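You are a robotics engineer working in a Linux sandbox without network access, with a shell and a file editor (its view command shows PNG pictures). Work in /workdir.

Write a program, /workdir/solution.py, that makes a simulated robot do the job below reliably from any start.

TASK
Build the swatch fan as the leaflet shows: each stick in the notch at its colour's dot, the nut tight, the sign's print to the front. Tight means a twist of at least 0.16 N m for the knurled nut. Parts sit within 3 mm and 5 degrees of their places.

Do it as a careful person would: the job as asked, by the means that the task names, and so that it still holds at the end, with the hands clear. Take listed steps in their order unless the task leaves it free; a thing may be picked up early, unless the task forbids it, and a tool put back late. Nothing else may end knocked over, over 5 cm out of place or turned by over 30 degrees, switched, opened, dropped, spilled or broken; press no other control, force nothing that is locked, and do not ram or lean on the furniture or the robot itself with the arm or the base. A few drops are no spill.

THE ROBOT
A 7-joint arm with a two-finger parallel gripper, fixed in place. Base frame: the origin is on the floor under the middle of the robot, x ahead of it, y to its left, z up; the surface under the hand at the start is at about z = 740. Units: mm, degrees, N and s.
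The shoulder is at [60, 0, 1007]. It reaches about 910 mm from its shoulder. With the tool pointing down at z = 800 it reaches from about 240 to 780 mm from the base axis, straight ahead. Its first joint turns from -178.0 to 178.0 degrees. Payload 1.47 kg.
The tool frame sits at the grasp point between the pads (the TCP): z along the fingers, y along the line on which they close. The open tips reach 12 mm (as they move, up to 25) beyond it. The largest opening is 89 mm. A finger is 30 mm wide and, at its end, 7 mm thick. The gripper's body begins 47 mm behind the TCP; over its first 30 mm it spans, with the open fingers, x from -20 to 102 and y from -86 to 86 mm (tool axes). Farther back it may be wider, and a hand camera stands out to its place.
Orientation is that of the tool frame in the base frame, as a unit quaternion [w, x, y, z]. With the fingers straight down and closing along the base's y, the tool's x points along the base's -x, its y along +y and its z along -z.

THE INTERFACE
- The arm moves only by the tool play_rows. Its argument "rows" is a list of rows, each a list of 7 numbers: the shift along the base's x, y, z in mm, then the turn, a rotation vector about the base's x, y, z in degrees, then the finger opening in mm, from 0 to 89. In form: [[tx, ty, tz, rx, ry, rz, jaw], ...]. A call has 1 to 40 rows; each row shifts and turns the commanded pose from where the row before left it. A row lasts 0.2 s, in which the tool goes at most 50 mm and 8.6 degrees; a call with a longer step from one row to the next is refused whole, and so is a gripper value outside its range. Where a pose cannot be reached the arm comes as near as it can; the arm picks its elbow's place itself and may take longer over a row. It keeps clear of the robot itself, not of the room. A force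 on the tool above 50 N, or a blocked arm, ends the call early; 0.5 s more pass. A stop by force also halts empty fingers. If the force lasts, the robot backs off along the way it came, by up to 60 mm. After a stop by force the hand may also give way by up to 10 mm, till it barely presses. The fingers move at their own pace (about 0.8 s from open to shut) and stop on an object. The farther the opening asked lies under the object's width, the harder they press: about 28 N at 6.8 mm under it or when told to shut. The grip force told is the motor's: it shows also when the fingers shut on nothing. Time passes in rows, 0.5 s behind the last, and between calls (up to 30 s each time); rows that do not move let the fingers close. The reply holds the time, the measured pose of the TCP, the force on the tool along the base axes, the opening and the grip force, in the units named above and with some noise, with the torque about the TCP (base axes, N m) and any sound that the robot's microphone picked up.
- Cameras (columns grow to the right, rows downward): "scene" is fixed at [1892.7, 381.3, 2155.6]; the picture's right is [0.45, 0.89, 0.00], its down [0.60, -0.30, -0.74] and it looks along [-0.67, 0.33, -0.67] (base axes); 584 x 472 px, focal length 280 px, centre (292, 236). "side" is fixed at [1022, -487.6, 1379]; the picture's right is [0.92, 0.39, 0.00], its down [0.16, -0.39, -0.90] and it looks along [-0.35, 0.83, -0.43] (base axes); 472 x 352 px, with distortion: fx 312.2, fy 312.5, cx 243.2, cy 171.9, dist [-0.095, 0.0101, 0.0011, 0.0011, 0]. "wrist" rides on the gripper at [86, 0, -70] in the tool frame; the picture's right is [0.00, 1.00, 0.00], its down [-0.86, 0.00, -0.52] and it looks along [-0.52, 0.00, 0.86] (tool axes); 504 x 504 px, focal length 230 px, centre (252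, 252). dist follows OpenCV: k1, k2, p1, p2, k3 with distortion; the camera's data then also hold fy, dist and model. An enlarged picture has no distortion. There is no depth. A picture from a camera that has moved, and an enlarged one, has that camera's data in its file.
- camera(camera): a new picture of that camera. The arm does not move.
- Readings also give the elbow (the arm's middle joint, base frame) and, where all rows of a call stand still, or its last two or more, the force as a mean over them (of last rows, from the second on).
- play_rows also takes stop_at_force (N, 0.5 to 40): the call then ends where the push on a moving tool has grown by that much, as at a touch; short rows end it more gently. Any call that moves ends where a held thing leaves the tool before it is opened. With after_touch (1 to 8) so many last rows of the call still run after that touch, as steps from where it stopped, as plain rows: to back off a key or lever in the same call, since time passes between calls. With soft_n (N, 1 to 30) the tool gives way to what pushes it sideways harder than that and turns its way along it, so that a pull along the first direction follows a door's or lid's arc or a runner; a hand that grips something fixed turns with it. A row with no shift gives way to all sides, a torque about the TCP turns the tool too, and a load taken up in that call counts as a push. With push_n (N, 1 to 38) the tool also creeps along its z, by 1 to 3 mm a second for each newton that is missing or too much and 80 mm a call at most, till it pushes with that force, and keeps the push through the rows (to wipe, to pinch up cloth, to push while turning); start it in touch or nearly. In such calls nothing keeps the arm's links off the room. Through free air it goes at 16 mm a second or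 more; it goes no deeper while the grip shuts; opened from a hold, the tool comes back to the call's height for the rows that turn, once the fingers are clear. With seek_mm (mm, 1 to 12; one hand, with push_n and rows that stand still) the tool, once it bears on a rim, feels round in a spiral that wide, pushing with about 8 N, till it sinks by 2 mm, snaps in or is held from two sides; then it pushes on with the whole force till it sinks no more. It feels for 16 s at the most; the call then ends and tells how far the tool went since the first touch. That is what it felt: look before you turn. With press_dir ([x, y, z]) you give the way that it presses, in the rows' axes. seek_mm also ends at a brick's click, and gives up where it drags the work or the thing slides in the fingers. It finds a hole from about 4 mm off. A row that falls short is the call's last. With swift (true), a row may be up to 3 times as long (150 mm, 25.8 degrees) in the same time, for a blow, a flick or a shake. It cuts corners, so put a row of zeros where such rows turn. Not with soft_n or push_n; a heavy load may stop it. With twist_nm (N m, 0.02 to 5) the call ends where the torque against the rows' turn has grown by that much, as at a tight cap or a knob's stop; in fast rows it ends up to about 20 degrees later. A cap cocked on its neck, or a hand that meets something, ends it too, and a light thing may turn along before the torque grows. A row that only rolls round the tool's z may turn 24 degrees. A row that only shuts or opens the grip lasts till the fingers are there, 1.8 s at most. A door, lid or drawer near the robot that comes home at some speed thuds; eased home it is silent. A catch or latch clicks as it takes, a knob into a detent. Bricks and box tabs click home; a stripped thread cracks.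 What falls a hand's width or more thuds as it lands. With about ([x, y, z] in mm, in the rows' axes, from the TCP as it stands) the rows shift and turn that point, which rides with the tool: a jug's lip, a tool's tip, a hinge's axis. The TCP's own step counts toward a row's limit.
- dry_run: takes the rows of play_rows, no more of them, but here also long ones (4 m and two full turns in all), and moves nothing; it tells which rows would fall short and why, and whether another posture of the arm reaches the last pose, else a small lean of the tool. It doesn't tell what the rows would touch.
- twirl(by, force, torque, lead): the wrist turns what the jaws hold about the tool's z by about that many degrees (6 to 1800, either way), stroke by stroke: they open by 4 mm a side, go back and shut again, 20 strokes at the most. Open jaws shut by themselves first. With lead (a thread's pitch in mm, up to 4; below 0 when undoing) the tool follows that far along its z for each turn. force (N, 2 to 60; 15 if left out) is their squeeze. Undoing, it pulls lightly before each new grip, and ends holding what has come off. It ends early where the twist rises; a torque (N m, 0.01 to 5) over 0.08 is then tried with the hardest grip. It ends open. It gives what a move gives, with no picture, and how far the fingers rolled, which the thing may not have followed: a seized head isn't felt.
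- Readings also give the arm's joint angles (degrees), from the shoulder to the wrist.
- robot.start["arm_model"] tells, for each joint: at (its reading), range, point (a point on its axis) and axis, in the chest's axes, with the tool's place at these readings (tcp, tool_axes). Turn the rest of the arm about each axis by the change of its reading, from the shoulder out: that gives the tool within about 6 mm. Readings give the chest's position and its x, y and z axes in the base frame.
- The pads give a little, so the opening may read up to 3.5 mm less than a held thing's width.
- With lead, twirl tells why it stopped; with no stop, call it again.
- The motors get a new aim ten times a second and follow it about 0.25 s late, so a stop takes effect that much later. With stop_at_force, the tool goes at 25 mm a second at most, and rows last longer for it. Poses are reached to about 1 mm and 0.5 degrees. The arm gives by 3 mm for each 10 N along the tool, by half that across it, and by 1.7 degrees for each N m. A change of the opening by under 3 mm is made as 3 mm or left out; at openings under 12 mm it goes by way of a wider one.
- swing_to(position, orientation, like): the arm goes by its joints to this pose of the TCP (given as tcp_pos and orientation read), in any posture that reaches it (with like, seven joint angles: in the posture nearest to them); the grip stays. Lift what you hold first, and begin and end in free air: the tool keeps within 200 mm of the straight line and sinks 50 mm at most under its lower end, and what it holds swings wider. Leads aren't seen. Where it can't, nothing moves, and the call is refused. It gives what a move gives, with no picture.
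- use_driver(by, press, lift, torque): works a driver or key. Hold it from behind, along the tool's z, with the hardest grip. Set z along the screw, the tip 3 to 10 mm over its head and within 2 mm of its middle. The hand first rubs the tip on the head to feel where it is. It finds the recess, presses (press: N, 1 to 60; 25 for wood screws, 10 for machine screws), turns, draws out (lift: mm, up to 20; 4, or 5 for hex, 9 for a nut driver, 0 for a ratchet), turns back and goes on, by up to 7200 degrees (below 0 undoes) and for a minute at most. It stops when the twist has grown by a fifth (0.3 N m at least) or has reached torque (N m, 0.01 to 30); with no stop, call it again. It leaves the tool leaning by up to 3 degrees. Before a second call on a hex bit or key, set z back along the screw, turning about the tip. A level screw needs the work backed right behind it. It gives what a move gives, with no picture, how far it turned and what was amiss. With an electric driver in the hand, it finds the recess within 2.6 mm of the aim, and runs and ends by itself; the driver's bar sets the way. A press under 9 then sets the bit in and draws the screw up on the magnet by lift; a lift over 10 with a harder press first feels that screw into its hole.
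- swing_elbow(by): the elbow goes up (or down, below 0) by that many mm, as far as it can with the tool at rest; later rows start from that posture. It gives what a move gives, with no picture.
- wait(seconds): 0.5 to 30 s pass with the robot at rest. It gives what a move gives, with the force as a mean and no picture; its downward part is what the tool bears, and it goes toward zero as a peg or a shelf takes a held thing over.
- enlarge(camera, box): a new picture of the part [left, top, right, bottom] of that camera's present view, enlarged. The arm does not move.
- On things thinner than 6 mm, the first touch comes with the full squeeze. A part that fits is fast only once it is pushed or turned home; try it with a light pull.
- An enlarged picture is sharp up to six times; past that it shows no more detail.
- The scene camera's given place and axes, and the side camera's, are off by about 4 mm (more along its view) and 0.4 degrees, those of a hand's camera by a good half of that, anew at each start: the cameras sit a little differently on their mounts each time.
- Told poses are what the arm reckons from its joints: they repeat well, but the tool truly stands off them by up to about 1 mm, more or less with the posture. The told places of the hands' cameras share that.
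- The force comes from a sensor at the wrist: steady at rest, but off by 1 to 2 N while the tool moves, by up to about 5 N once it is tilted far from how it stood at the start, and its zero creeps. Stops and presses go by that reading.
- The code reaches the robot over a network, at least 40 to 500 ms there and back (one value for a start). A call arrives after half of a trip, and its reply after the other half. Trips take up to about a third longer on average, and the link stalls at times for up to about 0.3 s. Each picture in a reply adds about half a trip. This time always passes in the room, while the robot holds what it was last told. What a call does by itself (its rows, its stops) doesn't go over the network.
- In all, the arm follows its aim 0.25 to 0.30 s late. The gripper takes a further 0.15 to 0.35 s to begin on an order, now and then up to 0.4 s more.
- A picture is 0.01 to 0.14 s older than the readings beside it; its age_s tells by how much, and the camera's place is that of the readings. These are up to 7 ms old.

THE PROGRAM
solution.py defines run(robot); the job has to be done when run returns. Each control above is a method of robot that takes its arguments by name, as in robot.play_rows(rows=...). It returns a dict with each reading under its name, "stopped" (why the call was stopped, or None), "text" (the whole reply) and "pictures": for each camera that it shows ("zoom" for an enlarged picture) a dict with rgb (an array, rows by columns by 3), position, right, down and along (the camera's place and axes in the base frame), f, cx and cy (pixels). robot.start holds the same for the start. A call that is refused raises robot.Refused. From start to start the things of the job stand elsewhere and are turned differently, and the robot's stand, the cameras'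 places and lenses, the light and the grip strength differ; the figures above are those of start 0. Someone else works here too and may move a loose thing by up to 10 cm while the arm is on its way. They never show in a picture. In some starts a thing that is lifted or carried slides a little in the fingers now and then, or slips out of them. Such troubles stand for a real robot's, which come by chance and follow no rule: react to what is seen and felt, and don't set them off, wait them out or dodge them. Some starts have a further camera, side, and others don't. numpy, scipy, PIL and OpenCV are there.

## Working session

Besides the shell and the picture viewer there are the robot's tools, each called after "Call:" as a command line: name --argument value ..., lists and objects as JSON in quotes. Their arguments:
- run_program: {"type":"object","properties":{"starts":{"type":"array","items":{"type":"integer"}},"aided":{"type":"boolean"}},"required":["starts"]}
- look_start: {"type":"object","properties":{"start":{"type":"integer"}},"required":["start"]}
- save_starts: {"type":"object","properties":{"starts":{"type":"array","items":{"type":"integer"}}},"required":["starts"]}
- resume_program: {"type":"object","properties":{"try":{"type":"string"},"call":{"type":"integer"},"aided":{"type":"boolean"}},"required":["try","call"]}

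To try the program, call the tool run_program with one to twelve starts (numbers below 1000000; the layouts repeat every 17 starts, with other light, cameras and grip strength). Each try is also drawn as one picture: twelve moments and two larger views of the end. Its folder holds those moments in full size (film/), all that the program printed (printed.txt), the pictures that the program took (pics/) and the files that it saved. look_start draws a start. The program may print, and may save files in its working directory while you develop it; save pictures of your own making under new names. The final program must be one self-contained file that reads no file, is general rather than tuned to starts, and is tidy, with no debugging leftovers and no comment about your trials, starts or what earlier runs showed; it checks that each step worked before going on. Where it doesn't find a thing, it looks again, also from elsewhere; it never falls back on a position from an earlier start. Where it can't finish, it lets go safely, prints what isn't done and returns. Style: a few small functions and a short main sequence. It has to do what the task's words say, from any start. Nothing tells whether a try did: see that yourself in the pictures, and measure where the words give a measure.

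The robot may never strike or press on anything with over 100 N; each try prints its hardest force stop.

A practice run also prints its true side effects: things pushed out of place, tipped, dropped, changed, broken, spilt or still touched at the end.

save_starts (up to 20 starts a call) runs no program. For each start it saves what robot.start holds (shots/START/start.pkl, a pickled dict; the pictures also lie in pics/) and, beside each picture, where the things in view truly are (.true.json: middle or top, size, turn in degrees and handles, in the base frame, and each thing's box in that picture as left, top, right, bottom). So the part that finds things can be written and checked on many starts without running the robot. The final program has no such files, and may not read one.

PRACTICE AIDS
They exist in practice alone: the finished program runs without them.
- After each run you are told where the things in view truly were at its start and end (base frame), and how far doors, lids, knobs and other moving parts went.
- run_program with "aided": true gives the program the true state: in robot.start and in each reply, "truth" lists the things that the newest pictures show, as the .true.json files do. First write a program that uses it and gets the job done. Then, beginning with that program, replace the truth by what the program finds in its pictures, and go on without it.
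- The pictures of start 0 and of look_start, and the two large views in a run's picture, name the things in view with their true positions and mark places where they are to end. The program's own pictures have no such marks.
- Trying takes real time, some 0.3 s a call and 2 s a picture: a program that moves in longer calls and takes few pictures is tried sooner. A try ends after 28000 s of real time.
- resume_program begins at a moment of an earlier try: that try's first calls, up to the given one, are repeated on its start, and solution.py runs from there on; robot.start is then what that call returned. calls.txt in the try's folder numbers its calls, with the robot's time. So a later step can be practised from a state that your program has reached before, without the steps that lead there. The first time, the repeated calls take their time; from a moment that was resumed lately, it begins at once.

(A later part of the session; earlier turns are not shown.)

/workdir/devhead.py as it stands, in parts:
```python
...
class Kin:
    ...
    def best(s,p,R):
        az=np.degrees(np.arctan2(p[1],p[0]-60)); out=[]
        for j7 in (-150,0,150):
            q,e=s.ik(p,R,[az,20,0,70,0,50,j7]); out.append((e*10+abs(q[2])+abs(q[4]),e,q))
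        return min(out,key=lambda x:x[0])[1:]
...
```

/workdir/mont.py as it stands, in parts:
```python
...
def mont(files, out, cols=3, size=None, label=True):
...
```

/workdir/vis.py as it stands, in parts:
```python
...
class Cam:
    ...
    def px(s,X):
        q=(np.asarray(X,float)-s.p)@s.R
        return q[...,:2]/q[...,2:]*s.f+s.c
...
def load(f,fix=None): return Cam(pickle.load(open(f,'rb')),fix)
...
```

```bash
cd /workdir && ls && cat src/a_head.py src/b_arm.py src/rec.py && tail -40 solution.py && cat mont.py summ.py && nproc && free -g
```

```text
devhead.py
fix4.npy
m1.py
m2.py
m3.py
mont.py
pics
runs
shots
solution.py
src
start0
summ.py
t1.py
v
vis.py
"""Builds the swatch fan as its leaflet shows: collar, twelve sticks, cover disc, washer, nut, sign.

Things are found by laying models of their edges over the hand camera's pictures. Lengths are in mm,
angles in degrees, and poses are 4 x 4 matrices in the robot's base frame.
"""
import cv2
import numpy as np
from scipy.ndimage import gaussian_filter1d, maximum_filter
from scipy.optimize import least_squares
from scipy.spatial.transform import Rotation

TABLE = 740.0                       # height of the table, till the camera has measured it
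TIP = 25.2                          # the nearly shut fingertips reach this far beyond the TCP


class Trouble(Exception):
    """A step did not work; the message says how."""


# ------------------------------------------------------------------ poses

def frame(position=(0, 0, 0), turn=(0, 0, 0)):
    """The pose at a position, turned by a rotation vector."""
    pose = np.eye(4)
    pose[:3, :3] = cv2.Rodrigues(np.radians(np.array(turn, float)))[0]
    pose[:3, 3] = position
    return pose


def level(position, yaw=0.0):
    return frame(position, (0, 0, yaw))


def shifted(pose, x=0.0, y=0.0, z=0.0):
    return frame((x, y, z)) @ pose


def carry(pose, points):
    return np.asarray(points, float) @ pose[:3, :3].T + pose[:3, 3]


def turn_between(start, end):
    return Rotation.from_matrix(end[:3, :3] @ start[:3, :3].T).as_rotvec(degrees=True)


def bearing(vector):
    return np.degrees(np.arctan2(vector[1], vector[0]))


def slant(pose):
    """How far the pose's z axis is from the vertical, up or down."""
    return np.degrees(np.arccos(min(1.0, abs(pose[2, 2]))))


def hand_at(position, yaw, lean=0.0):
    """The tool pointing down, its camera looking along yaw; a lean raises the camera's side."""
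    return level(position, yaw) @ frame(turn=(0, 180 + lean, 0))


# ------------------------------------------------------------------ arm

class Arm:
    """Moves the tool: by rows close to things, by the joints from place to place."""

    def __init__(self, robot):
        self.robot, self.reading, self.jaw = robot, robot.start, 89.0
        model = robot.start["arm_model"]
        chest = frame(robot.start["chest position"])
        chest[:3, :3] = np.array(robot.start["chest axes"]).T
        self.zero, self.limits = np.array(model["at"]), np.array(model["range"])
        self.pivots, self.axes = carry(chest, model["point"]), np.array(model["axis"]) @ chest[:3, :3].T
        self.home = chest @ frame(model["tcp"])
        self.home[:3, :3] = Rotation.from_matrix(chest[:3, :3] @ np.array(model["tool_axes"]).T).as_matrix()
        self.shoulder = self.pivots[0]

    @property
    def pose(self):
        pose = frame(self.reading["tcp_pos"])
        pose[:3, :3] = Rotation.from_quat(np.roll(self.reading["orientation"], -1)).as_matrix()
        return pose

    @property
    def joints(self):
        return np.array(self.reading["joint angles"])

    def forward(self, joints):
        pose = self.home
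        for pivot, axis, angle in zip(self.pivots[::-1], self.axes[::-1], (joints - self.zero)[::-1]):
            step = frame(turn=axis * angle)
            step[:3, 3] = pivot - step[:3, :3] @ pivot
            pose = step @ pose
        return pose

    def solve(self, goal, seed, pull, margin=8, yaw_weight=1.0):
        """Joints for a pose, each drawn toward the seed by its pull, and what is left of the error."""
        def error(joints):
            pose = self.forward(joints)
            turn = turn_between(goal, pose) if yaw_weight else 57 * (pose[:3, 2] - goal[:3, 2])
            return np.r_[pose[:3, 3] - goal[:3, 3], 4 * turn, np.multiply(pull, joints - seed)]
        low, high = self.limits[:, 0] + margin, self.limits[:, 1] - margin
        low[3] = max(low[3], 38)
        fit = least_squares(error, np.clip(seed, low + 1, high - 1), bounds=(low, high), xtol=1e-5, max_nfev=60)
        return fit.x, np.linalg.norm(fit.fun[:6])

    def posture(self, goal):
        """Joints for a pose with the elbow as high as the last joint's range allows, or None."""
        outward = bearing(goal[:3, 3] - self.shoulder)
        roll = (outward - bearing(goal[:3, 1]) + 90) % 360 - 180
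        options = []
        for swivel in (0,) if abs(roll) < 150 else (0, 40, -40, 80, -80):
            last = np.clip(roll, -155, 155) if swivel == 0 else 155 * np.sign(swivel)
            seed = np.array([outward + swivel, 20, -swivel, 110, 0, 50, last])
            joints, miss = self.solve(goal, seed, (0, 0, 0.002, 0, 0.01, 0, 0), margin=(5, 5, 8, 5, 8, 5, 16))
            if miss < 0.5:
                options.append((abs(joints[4]) + 0.1 * abs(joints - self.joints).sum(), joints))
        return min(options, key=lambda option: option[0])[1] if options else None

    def waypoints(self, start, end, depth=4):
        """Postures between which the joints can run evenly with the tool near the straight line."""
        first, last = self.forward(start), self.forward(end)
        for share in (0.5, 0.25, 0.75):
            pose, wanted = self.forward(start + share * (end - start)), first + share * (last - first)
            off = pose[:3, 3] - wanted[:3, 3]
            if depth and (np.linalg.norm(off) > 40 or off[2] < -5 or np.linalg.norm(pose[:3, 2] - wanted[:3, 2]) > 0.1):
                middle = self.solve((first + last) / 2, (start + end) / 2, 0.02, margin=2, yaw_weight=0)[0]
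                return self.waypoints(start, middle, depth - 1) + self.waypoints(middle, end, depth - 1)
        return [end]

    def swing(self, goal):
        """Goes to a pose through free air."""
        end = self.posture(goal)
        if end is None:
            raise Trouble("it is out of reach")
        for joints in self.waypoints(self.joints, end):
            pose = goal if joints is end else self.forward(joints)
            self.reading = self.robot.swing_to(
                position=pose[:3, 3].tolist(), like=joints.tolist(),
                orientation=np.roll(Rotation.from_matrix(pose[:3, :3]).as_quat(), 1).tolist())
            if self.reading["stopped"]:
                raise Trouble(self.reading["stopped"])

    def move(self, goal, jaw=None, pace=30.0, touch=None):
        """Goes straight to a pose at pace mm a row; False if a touch of that many newtons ends the way."""
        self.jaw = self.jaw if jaw is None else float(jaw)
        shift, turn = goal[:3, 3] - self.pose[:3, 3], turn_between(self.pose, goal)
        count = int(np.clip(np.ceil(max(np.linalg.norm(shift) / pace, np.linalg.norm(turn) / 8)), 1, 40))
        rows = [[*(shift / count).tolist(), *(turn / count).tolist(), self.jaw]] * count
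        self.reading = self.robot.play_rows(rows=rows, **({"stop_at_force": touch} if touch else {}))
        return not self.reading["stopped"]

    def grip(self, jaw):
        """Opens or shuts the fingers, and tells how far apart they end."""
        self.jaw = float(jaw)
        self.reading = self.robot.play_rows(rows=[[0, 0, 0, 0, 0, 0, self.jaw]] * 2)
        return self.reading["grip_width"]


import pickle as _pk, time as _tm
_LOG=open('log.txt','w')
def log(*a): print(*a,file=_LOG,flush=True)
class Rec:
    def __init__(s,r):
        s.r=r; s.start=r.start; s.Refused=r.Refused; s.n=0; s.f=open('calls.pkl','wb'); s.t0=_tm.time(); s.dump('start',{},r.start)
    def dump(s,name,kw,out):
        o=dict(out); o['pictures']={}
        for k,v in out.get('pictures',{}).items():
            fn=f'p{s.n:04d}_{k}.png'; cv2.imwrite(fn,v['rgb'][:,:,::-1]); o['pictures'][k]={**{a:b for a,b in v.items() if a!='rgb'},'file':fn}
        _pk.dump((s.n,name,kw,o),s.f); s.f.flush()
    def __getattr__(s,name):
        def call(**kw):
            s.n+=1
            short={k:(v if k!='rows' else (len(v),np.round(np.sum(v,0)[:6],1).tolist(),v[-1][6])) for k,v in kw.items() if k not in('orientation','like','position','camera')}
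            try: out=getattr(s.r,name)(**kw)
            except s.Refused as e: log(f'#{s.n}',name,kw if name=='swing_to' else short,'REFUSED',e); raise
            s.dump(name,kw,out)
            if 'tcp_pos' in out:
                extra=[l for l in out['text'].split('\n') if l.split(':')[0] not in('time','tcp_pos','orientation','force','mean force','torque','grip_width','finger_force','joint angles','elbow','chest position','chest axes',"joints allow a turn about the tool's z of")]
                log(f'#{s.n}',f"{out['time']}s/{_tm.time()-s.t0:.0f}",name,short,out['tcp_pos'],[int(j) for j in out['joint angles']],'F',out['force'],'w',out['grip_width'],out['finger_force'],' | '.join(extra)[:400])
            else: log(f'#{s.n}',name,short)
            return out
        return call
        return not self.reading["stopped"]

    def grip(self, jaw):
        """Opens or shuts the fingers, and tells how far apart they end."""
        self.jaw = float(jaw)
        self.reading = self.robot.play_rows(rows=[[0, 0, 0, 0, 0, 0, self.jaw]] * 2)
        return self.reading["grip_width"]


import pickle as _pk, time as _tm
_LOG=open('log.txt','w')
def log(*a): print(*a,file=_LOG,flush=True)
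class Rec:
    def __init__(s,r):
        s.r=r; s.start=r.start; s.Refused=r.Refused; s.n=0; s.f=open('calls.pkl','wb'); s.t0=_tm.time(); s.dump('start',{},r.start)
    def dump(s,name,kw,out):
        o=dict(out); o['pictures']={}
        for k,v in out.get('pictures',{}).items():
            fn=f'p{s.n:04d}_{k}.png'; cv2.imwrite(fn,v['rgb'][:,:,::-1]); o['pictures'][k]={**{a:b for a,b in v.items() if a!='rgb'},'file':fn}
        _pk.dump((s.n,name,kw,o),s.f); s.f.flush()
    def __getattr__(s,name):
        def call(**kw):
            s.n+=1
            short={k:(v if k!='rows' else (len(v),np.round(np.sum(v,0)[:6],1).tolist(),v[-1][6])) for k,v in kw.items() if k not in('orientation','like','position','camera')}
            try: out=getattr(s.r,name)(**kw)
            except s.Refused as e: log(f'#{s.n}',name,kw if name=='swing_to' else short,'REFUSED',e); raise
            s.dump(name,kw,out)
            if 'tcp_pos' in out:
                extra=[l for l in out['text'].split('\n') if l.split(':')[0] not in('time','tcp_pos','orientation','force','mean force','torque','grip_width','finger_force','joint angles','elbow','chest position','chest axes',"joints allow a turn about the tool's z of")]
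                log(f'#{s.n}',f"{out['time']}s/{_tm.time()-s.t0:.0f}",name,short,out['tcp_pos'],[int(j) for j in out['joint angles']],'F',out['force'],'w',out['grip_width'],out['finger_force'],' | '.join(extra)[:400])
            else: log(f'#{s.n}',name,short)
            return out
        return call
def run(robot):
    robot=Rec(robot); arm=Arm(robot)
    arm.grip(0)
    for az in (75,35,-5,-45):
        p=arm.shoulder+[430*np.cos(np.radians(az)),430*np.sin(np.radians(az)),0]; p[2]=1040
        arm.swing(hand_at(p,az+180,31))
        for box in ([0,0,252,252],[252,0,504,252],[0,252,252,504],[252,252,504,504]): robot.enlarge(camera='wrist',box=box)
import sys, cv2, numpy as np
def mont(files, out, cols=3, size=None, label=True):
    ims=[]
    for f in files:
        im=cv2.imread(f) if isinstance(f,str) else f.copy()
        if size: 
            k=size/max(im.shape[:2]); im=cv2.resize(im,None,fx=k,fy=k,interpolation=cv2.INTER_AREA if k<1 else cv2.INTER_CUBIC)
        if label and isinstance(f,str): cv2.putText(im,f[-28:],(3,14),0,0.45,(0,0,255),1)
        ims.append(im)
    h=max(i.shape[0] for i in ims); w=max(i.shape[1] for i in ims)
    rows=(len(ims)+cols-1)//cols
    M=np.zeros((rows*h,cols*w,3),np.uint8)
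    for k,i in enumerate(ims): M[k//cols*h:k//cols*h+i.shape[0],k%cols*w:k%cols*w+i.shape[1]]=i
    cv2.imwrite(out,M)
if __name__=='__main__':
    mont(sys.argv[4:],sys.argv[1],int(sys.argv[2]),int(sys.argv[3]) or None)
import pickle, json, glob, numpy as np
for s in range(17):
    st=pickle.load(open(f'shots/{s}/start.pkl','rb'))
    if s==0:
        print(st.keys()); print(st['text']); print(st['arm_model'])
    th={}
    for f in glob.glob(f'shots/{s}/pics/*.true.json'):
        for t in json.load(open(f))['things']: th[t['name']]=t
    print('==',s,st['tcp_pos'],st['orientation'],list(st['pictures'].keys()), {k:(v['rgb'].shape,v['f']) for k,v in st['pictures'].items()})
    for n,t in sorted(th.items(), key=lambda x:(('stick' in x[0]),x[1]['yaw'],x[1]['centre'])):
        if 'stick' in n: print(n.split()[0],[int(v) for v in t['centre']],int(t['yaw']),end='; ')
        else: print('  ',n,t['centre'],t['size'],t['yaw'],t['foot_top_z'])
    print()
2
               total        used        free      shared  buff/cache   available
Mem:               3           0           3           0           0           3
Swap:              0           0           0
```

```bash
cd /workdir && ls runs runs/009_start0 runs/008_start4 runs/006_start4 | head -200; cat vis.py
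```

```text
runs:
002_start4
003_start4
004_start4
005_start4
006_start4
007_start4
008_start4
009_start0
009_start1
009_start10
009_start12
009_start13
009_start15
009_start16
009_start2
009_start3
009_start5
009_start7
009_start9

runs/006_start4:
c120.pkl
c120.png
c180.pkl
c180.png
c20.pkl
c20.png
c240.pkl
c240.png
c300.pkl
c300.png
c340.pkl
c340.png
c60.pkl
c60.png
calls.txt
collar0.pkl
collar0.png
collar1.pkl
collar1.png
collar2.pkl
collar2.png
collar3.pkl
collar3.png
cp120.pkl
cp120.png
cp180.pkl
cp180.png
cp20.pkl
cp20.png
cp240.pkl
cp240.png
cp300.pkl
cp300.png
cp340.pkl
cp340.png
cp60.pkl
cp60.png
cz120.pkl
cz120.png
cz180.pkl
cz180.png
cz20.pkl
cz20.png
cz240.pkl
cz240.png
cz300.pkl
cz300.png
cz340.pkl
cz340.png
cz60.pkl
cz60.png
disc0.pkl
disc0.png
disc1.pkl
disc1.png
disc2.pkl
disc2.png
disc3.pkl
disc3.png
film
film.png
log.txt
notch0.pkl
notch0.png
notch1.pkl
notch1.png
notch2.pkl
notch2.png
notch3.pkl
notch3.png
nut0.pkl
nut0.png
nut1.pkl
nut1.png
nut2.pkl
nut2.png
nut3.pkl
nut3.png
pics
printed.txt
sign0.pkl
sign0.png
sign1.pkl
sign1.png
sign2.pkl
sign2.png
sign3.pkl
sign3.png
slot0.pkl
slot0.png
slot1.pkl
slot1.png
slot2.pkl
slot2.png
slot3.pkl
slot3.png
solution.py
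stickA0.pkl
stickA0.png
stickA1.pkl
stickA1.png
stickA2.pkl
stickA2.png
stickA3.pkl
stickA3.png
stickB0.pkl
stickB0.png
stickB1.pkl
stickB1.png
stickB2.pkl
stickB2.png
stickB3.pkl
stickB3.png
stickC0.pkl
stickC0.png
stickC1.pkl
stickC1.png
stickC2.pkl
stickC2.png
stickC3.pkl
stickC3.png
washer0.pkl
washer0.png
washer1.pkl
washer1.png
washer2.pkl
washer2.png
washer3.pkl
washer3.png

runs/008_start4:
beige_done.pkl
beige_done.png
beige_hand.pkl
beige_hand.png
beige_lying.pkl
beige_lying.png
beige_on.pkl
beige_on.png
black_done.pkl
black_done.png
black_hand.pkl
black_hand.png
black_lying.pkl
black_lying.png
black_on.pkl
black_on.png
blue_done.pkl
blue_done.png
blue_hand.pkl
blue_hand.png
blue_lying.pkl
blue_lying.png
blue_on.pkl
blue_on.png
brown_done.pkl
brown_done.png
brown_hand.pkl
brown_hand.png
brown_lying.pkl
brown_lying.png
brown_on.pkl
brown_on.png
calls.txt
collar_hand.pkl
collar_hand.png
collar_held.pkl
collar_held.png
collar_low.pkl
collar_low.png
collar_over.pkl
collar_over.png
disc_done.pkl
disc_done.png
disc_hand.pkl
disc_hand.png
end.pkl
end.png
import numpy as np, cv2, pickle
from scipy.spatial.transform import Rotation as Rot
from scipy.optimize import least_squares
from scipy.ndimage import map_coordinates, gaussian_filter1d
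def quat(q): return Rot.from_quat([q[1],q[2],q[3],q[0]])
class Cam:
    def __init__(s,d,fix=None):
        s.d=d; s.rgb=d['rgb']; s.f=d['f']; s.c=np.array([d['cx'],d['cy']])-0.5
        s.R0=Rot.from_matrix(np.array([d['right'],d['down'],d['along']]).T).as_matrix(); s.p0=np.array(d['position'],float)
        s.fix(np.zeros(6) if fix is None else fix)
    def fix(s,x):
        s.p=s.p0+s.R0@x[:3]; s.R=s.R0@Rot.from_rotvec(np.radians(x[3:6])).as_matrix(); return s
    def px(s,X):
        q=(np.asarray(X,float)-s.p)@s.R
        return q[...,:2]/q[...,2:]*s.f+s.c
    def ray(s,uv):
        uv=np.asarray(uv,float); return np.concatenate([(uv-s.c)/s.f,np.ones(uv.shape[:-1]+(1,))],-1)@s.R.T
    def on(s,uv,z):
        r=s.ray(uv); return s.p+r*((z-s.p[2])/r[...,2:])
    def top(s,c,half,res,yaw=0):
        g=np.arange(-half,half+1e-6,res); x,y=np.meshgrid(g,-g); a=np.radians(yaw)
        X=np.stack([c[0]+x*np.cos(a)-y*np.sin(a),c[1]+x*np.sin(a)+y*np.cos(a),np.full_like(x,c[2])],-1)
        uv=s.px(X).astype(np.float32)
        return cv2.remap(s.rgb,uv[...,0],uv[...,1],cv2.INTER_LINEAR)
def load(f,fix=None): return Cam(pickle.load(open(f,'rb')),fix)
def circle_edges(cam,c,r,reach,n=48,pol=0):
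    a=np.arange(n)*2*np.pi/n; u=np.c_[np.cos(a),np.sin(a),0*a]
    step=np.linalg.norm(c-cam.p)/cam.f*0.4; t=np.arange(-reach,reach,step)
    X=c+u[:,None]*(r+t)[None,:,None]; uv=cam.px(X)
    I=np.stack([map_coordinates(cam.rgb[...,k].astype(float),[uv[...,1],uv[...,0]],order=1,mode='nearest') for k in range(3)],-1)
    G=gaussian_filter1d(I,2,axis=1,order=1,mode='nearest'); g=np.linalg.norm(G,axis=2) if pol==0 else pol*G.sum(2)
    k=np.clip(g.argmax(1),1,len(t)-2); i=np.arange(n)
    off=0.5*(g[i,k-1]-g[i,k+1])/np.minimum(g[i,k-1]-2*g[i,k]+g[i,k+1],-1e-6)
    return cam.px(c+u*(r+t[k]+np.clip(off,-1,1)*step)[:,None]),g[i,k]
def fit_circle(cam,c,r,reach,pol=0):
    c=np.array(c,float)
    for rr in (reach,reach/2,max(reach/4,0.3)):
        uv,w=circle_edges(cam,c,r,rr,pol=pol); X=cam.on(uv,c[2])
        s=least_squares(lambda x:np.linalg.norm(X[:,:2]-x[:2],axis=1)-x[2],[c[0],c[1],r],loss='cauchy',f_scale=rr/8)
        c[:2]=s.x[:2]; r=s.x[2]
    return c,r,np.median(abs(s.fun))
```

```bash
cd /workdir && cat > ld.py <<'E'
import pickle, cv2, numpy as np, os
def calls(d):
    out=[]
    with open(d+'/calls.pkl','rb') as f:
        while True:
            try: out.append(pickle.load(f))
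            except EOFError: break
    return out
def pic(d,p):
    q=dict(p); q['rgb']=cv2.imread(d+'/'+p['file'])[:,:,::-1].copy(); return q
E
python3 - <<'E'
from ld import *
from mont import mont
for s in (0,2):
    d=f'runs/009_start{s}'
    fs=[d+'/'+o['pictures']['zoom']['file'] for n,name,kw,o in calls(d) if name=='enlarge']
    ims=[]
    for k in range(4):
        t=[cv2.imread(f) for f in fs[4*k:4*k+4]]
        ims.append(np.vstack([np.hstack(t[:2]),np.hstack(t[2:])]))
    mont(ims,f'v/sv{s}.png',2,900,False)
E
```

```text
(no output)
```

View /workdir/v/sv0.png

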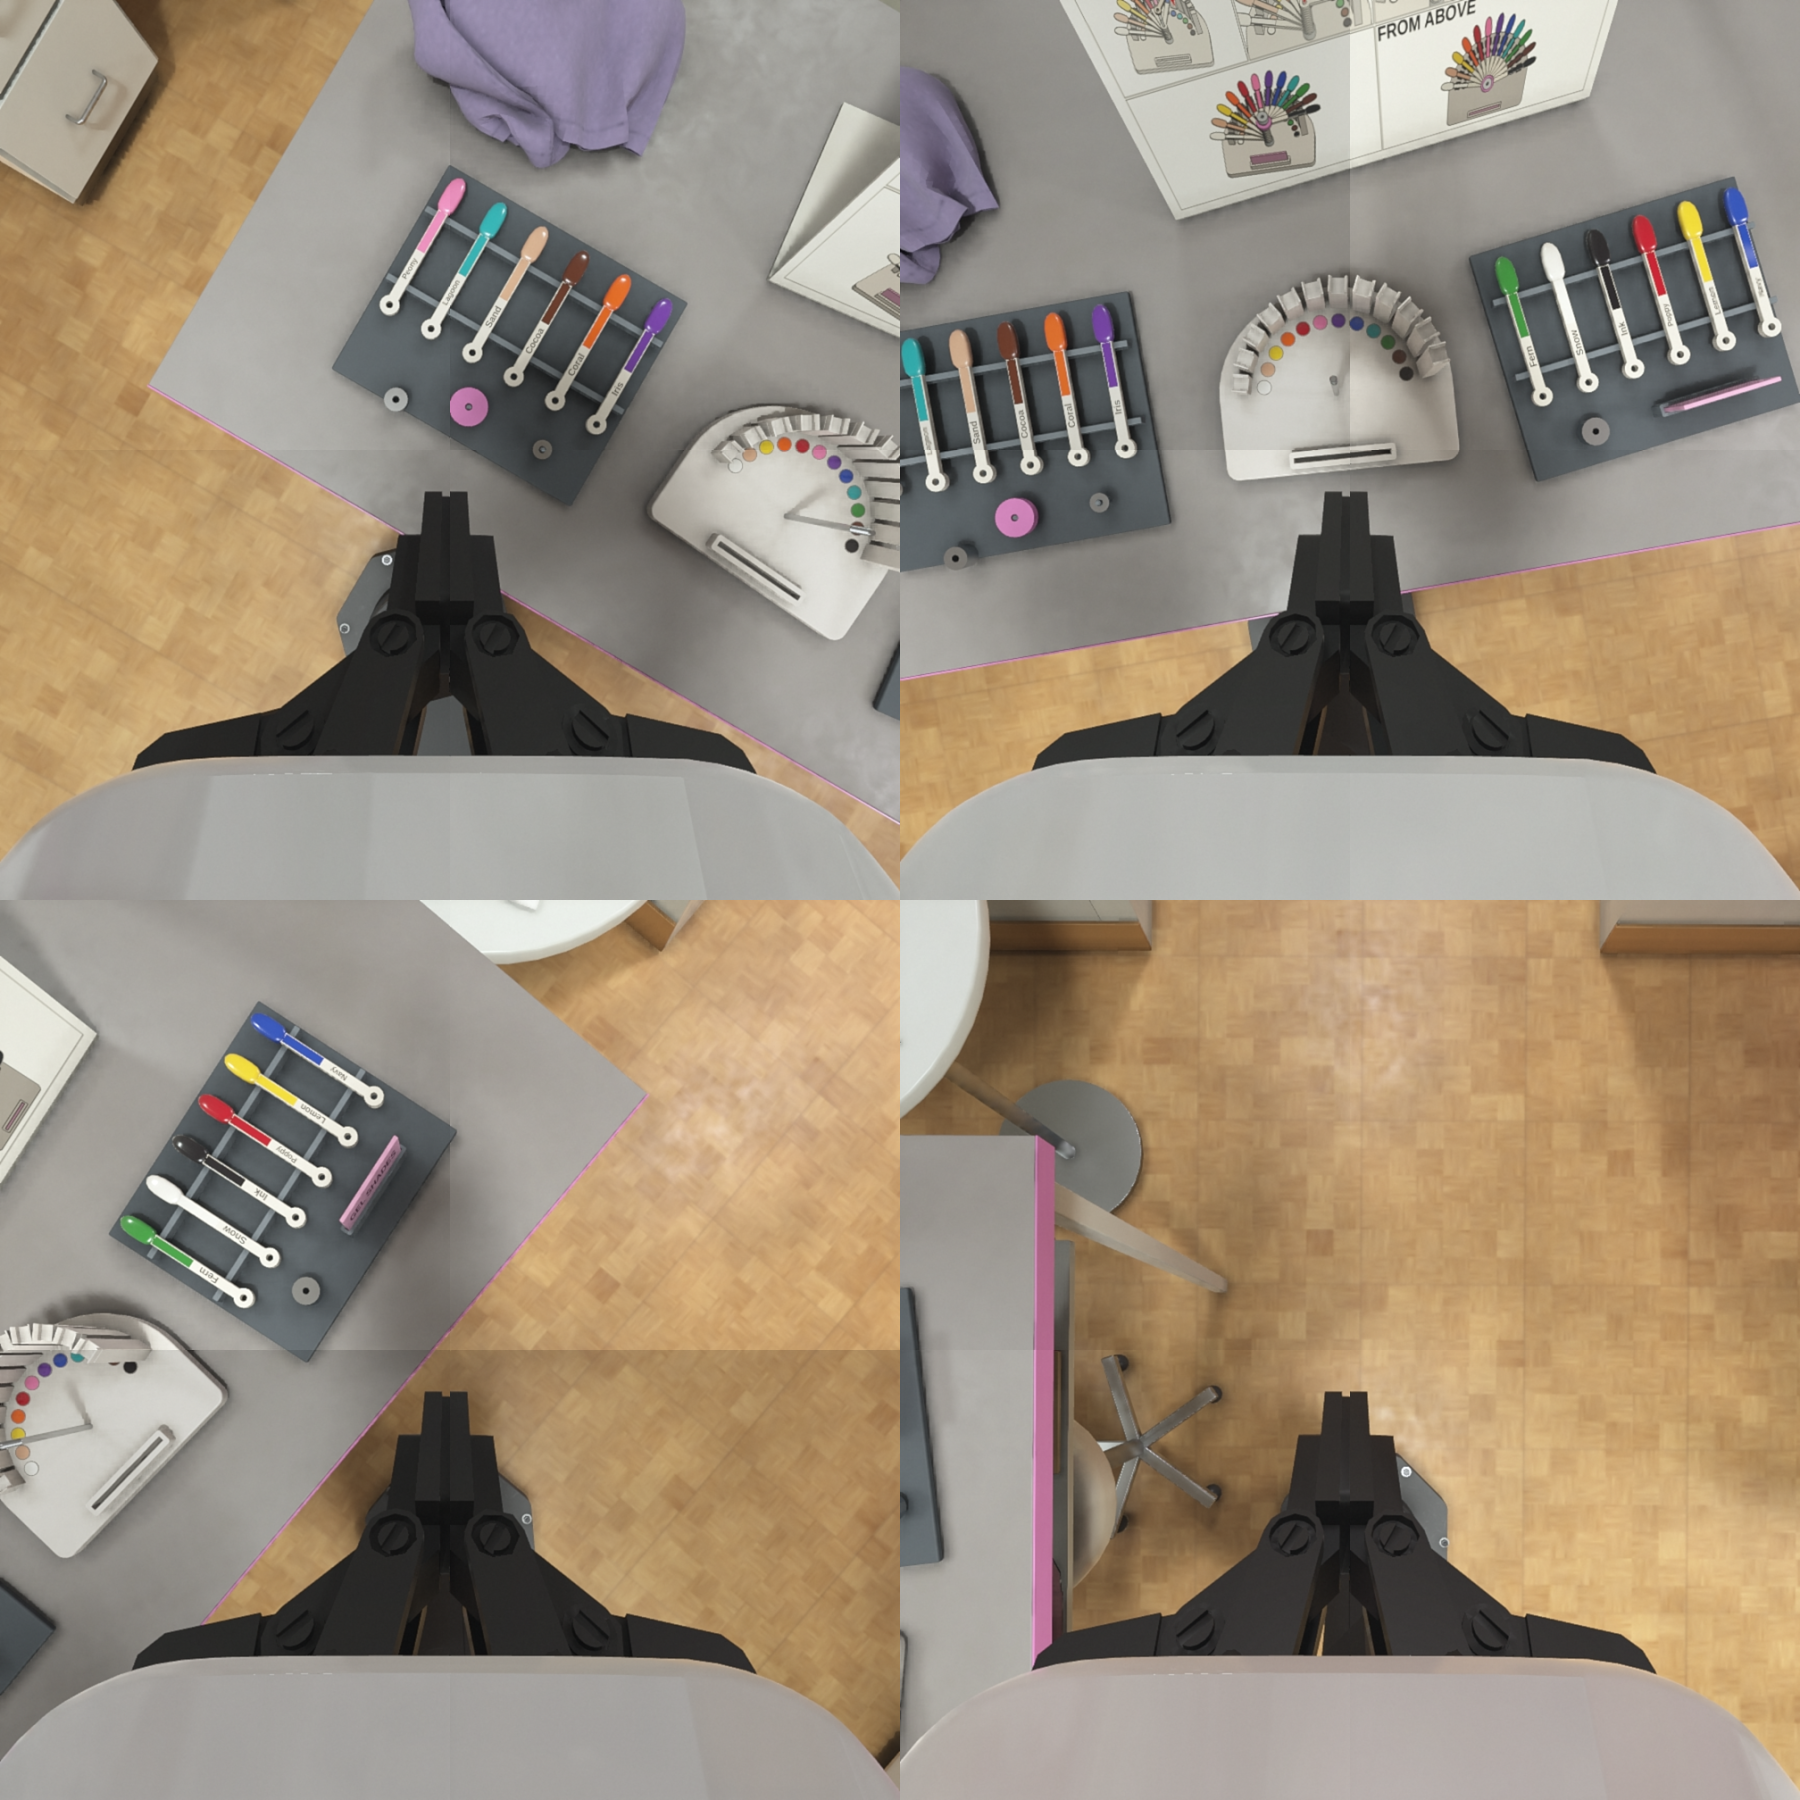

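View /workdir/start0/pics/000_scene.png

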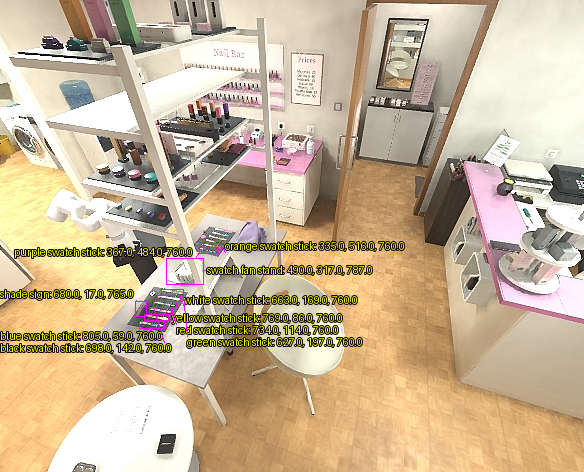

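```bash
cd /workdir && cat > mosaic.py <<'E'
from ld import *
from vis import Cam
from mont import mont
import sys
def mosaic(d):
    cs=calls(d)
    X,Y=np.meshgrid(np.arange(-150,950,1.25),np.arange(900,-650,-1.25))
    P=np.stack([X,Y,np.full_like(X,757.)],-1)
    out=np.zeros(X.shape+(3,),np.uint8); best=np.full(X.shape,1e9)
    for n,name,kw,o in cs:
        if name!='enlarge': continue
        c=Cam(pic(d,o['pictures']['zoom'])); uv=c.px(P).astype(np.float32)
        b=kw['box']; full=uv*(b[2]-b[0])/504+b[:2]
        ok=(uv>=0).all(-1)&(uv<=503).all(-1)&(full[...,1]<400)&~((full[...,1]>270)&(abs(full[...,0]-252)<25+(full[...,1]-270)*1.1))
        dist=np.where(ok,np.linalg.norm(P-c.p,axis=-1),1e9)
        im=cv2.remap(c.rgb,uv[...,0],uv[...,1],cv2.INTER_LINEAR)
        m=dist<best; out[m]=im[m]; best[m]=dist[m]
    cv2.circle(out,(int(210/1.25),int(900/1.25)),6,(255,0,0),-1)
    cv2.circle(out,(int(210/1.25),int(900/1.25)),int(712/1.25),(255,0,0),1)
    cv2.putText(out,d[-8:],(5,30),0,1,(255,0,0),2)
    return out[:,:,::-1].copy()
if __name__=='__main__':
    mont([mosaic(f'runs/009_start{s}') for s in sys.argv[2:]],sys.argv[1],3,900,False)
E
python3 mosaic.py v/mo1.png 1 2 3 5 9 10;  python3 mosaic.py v/mo2.png 12 13 15
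```

```text
(no output)
```

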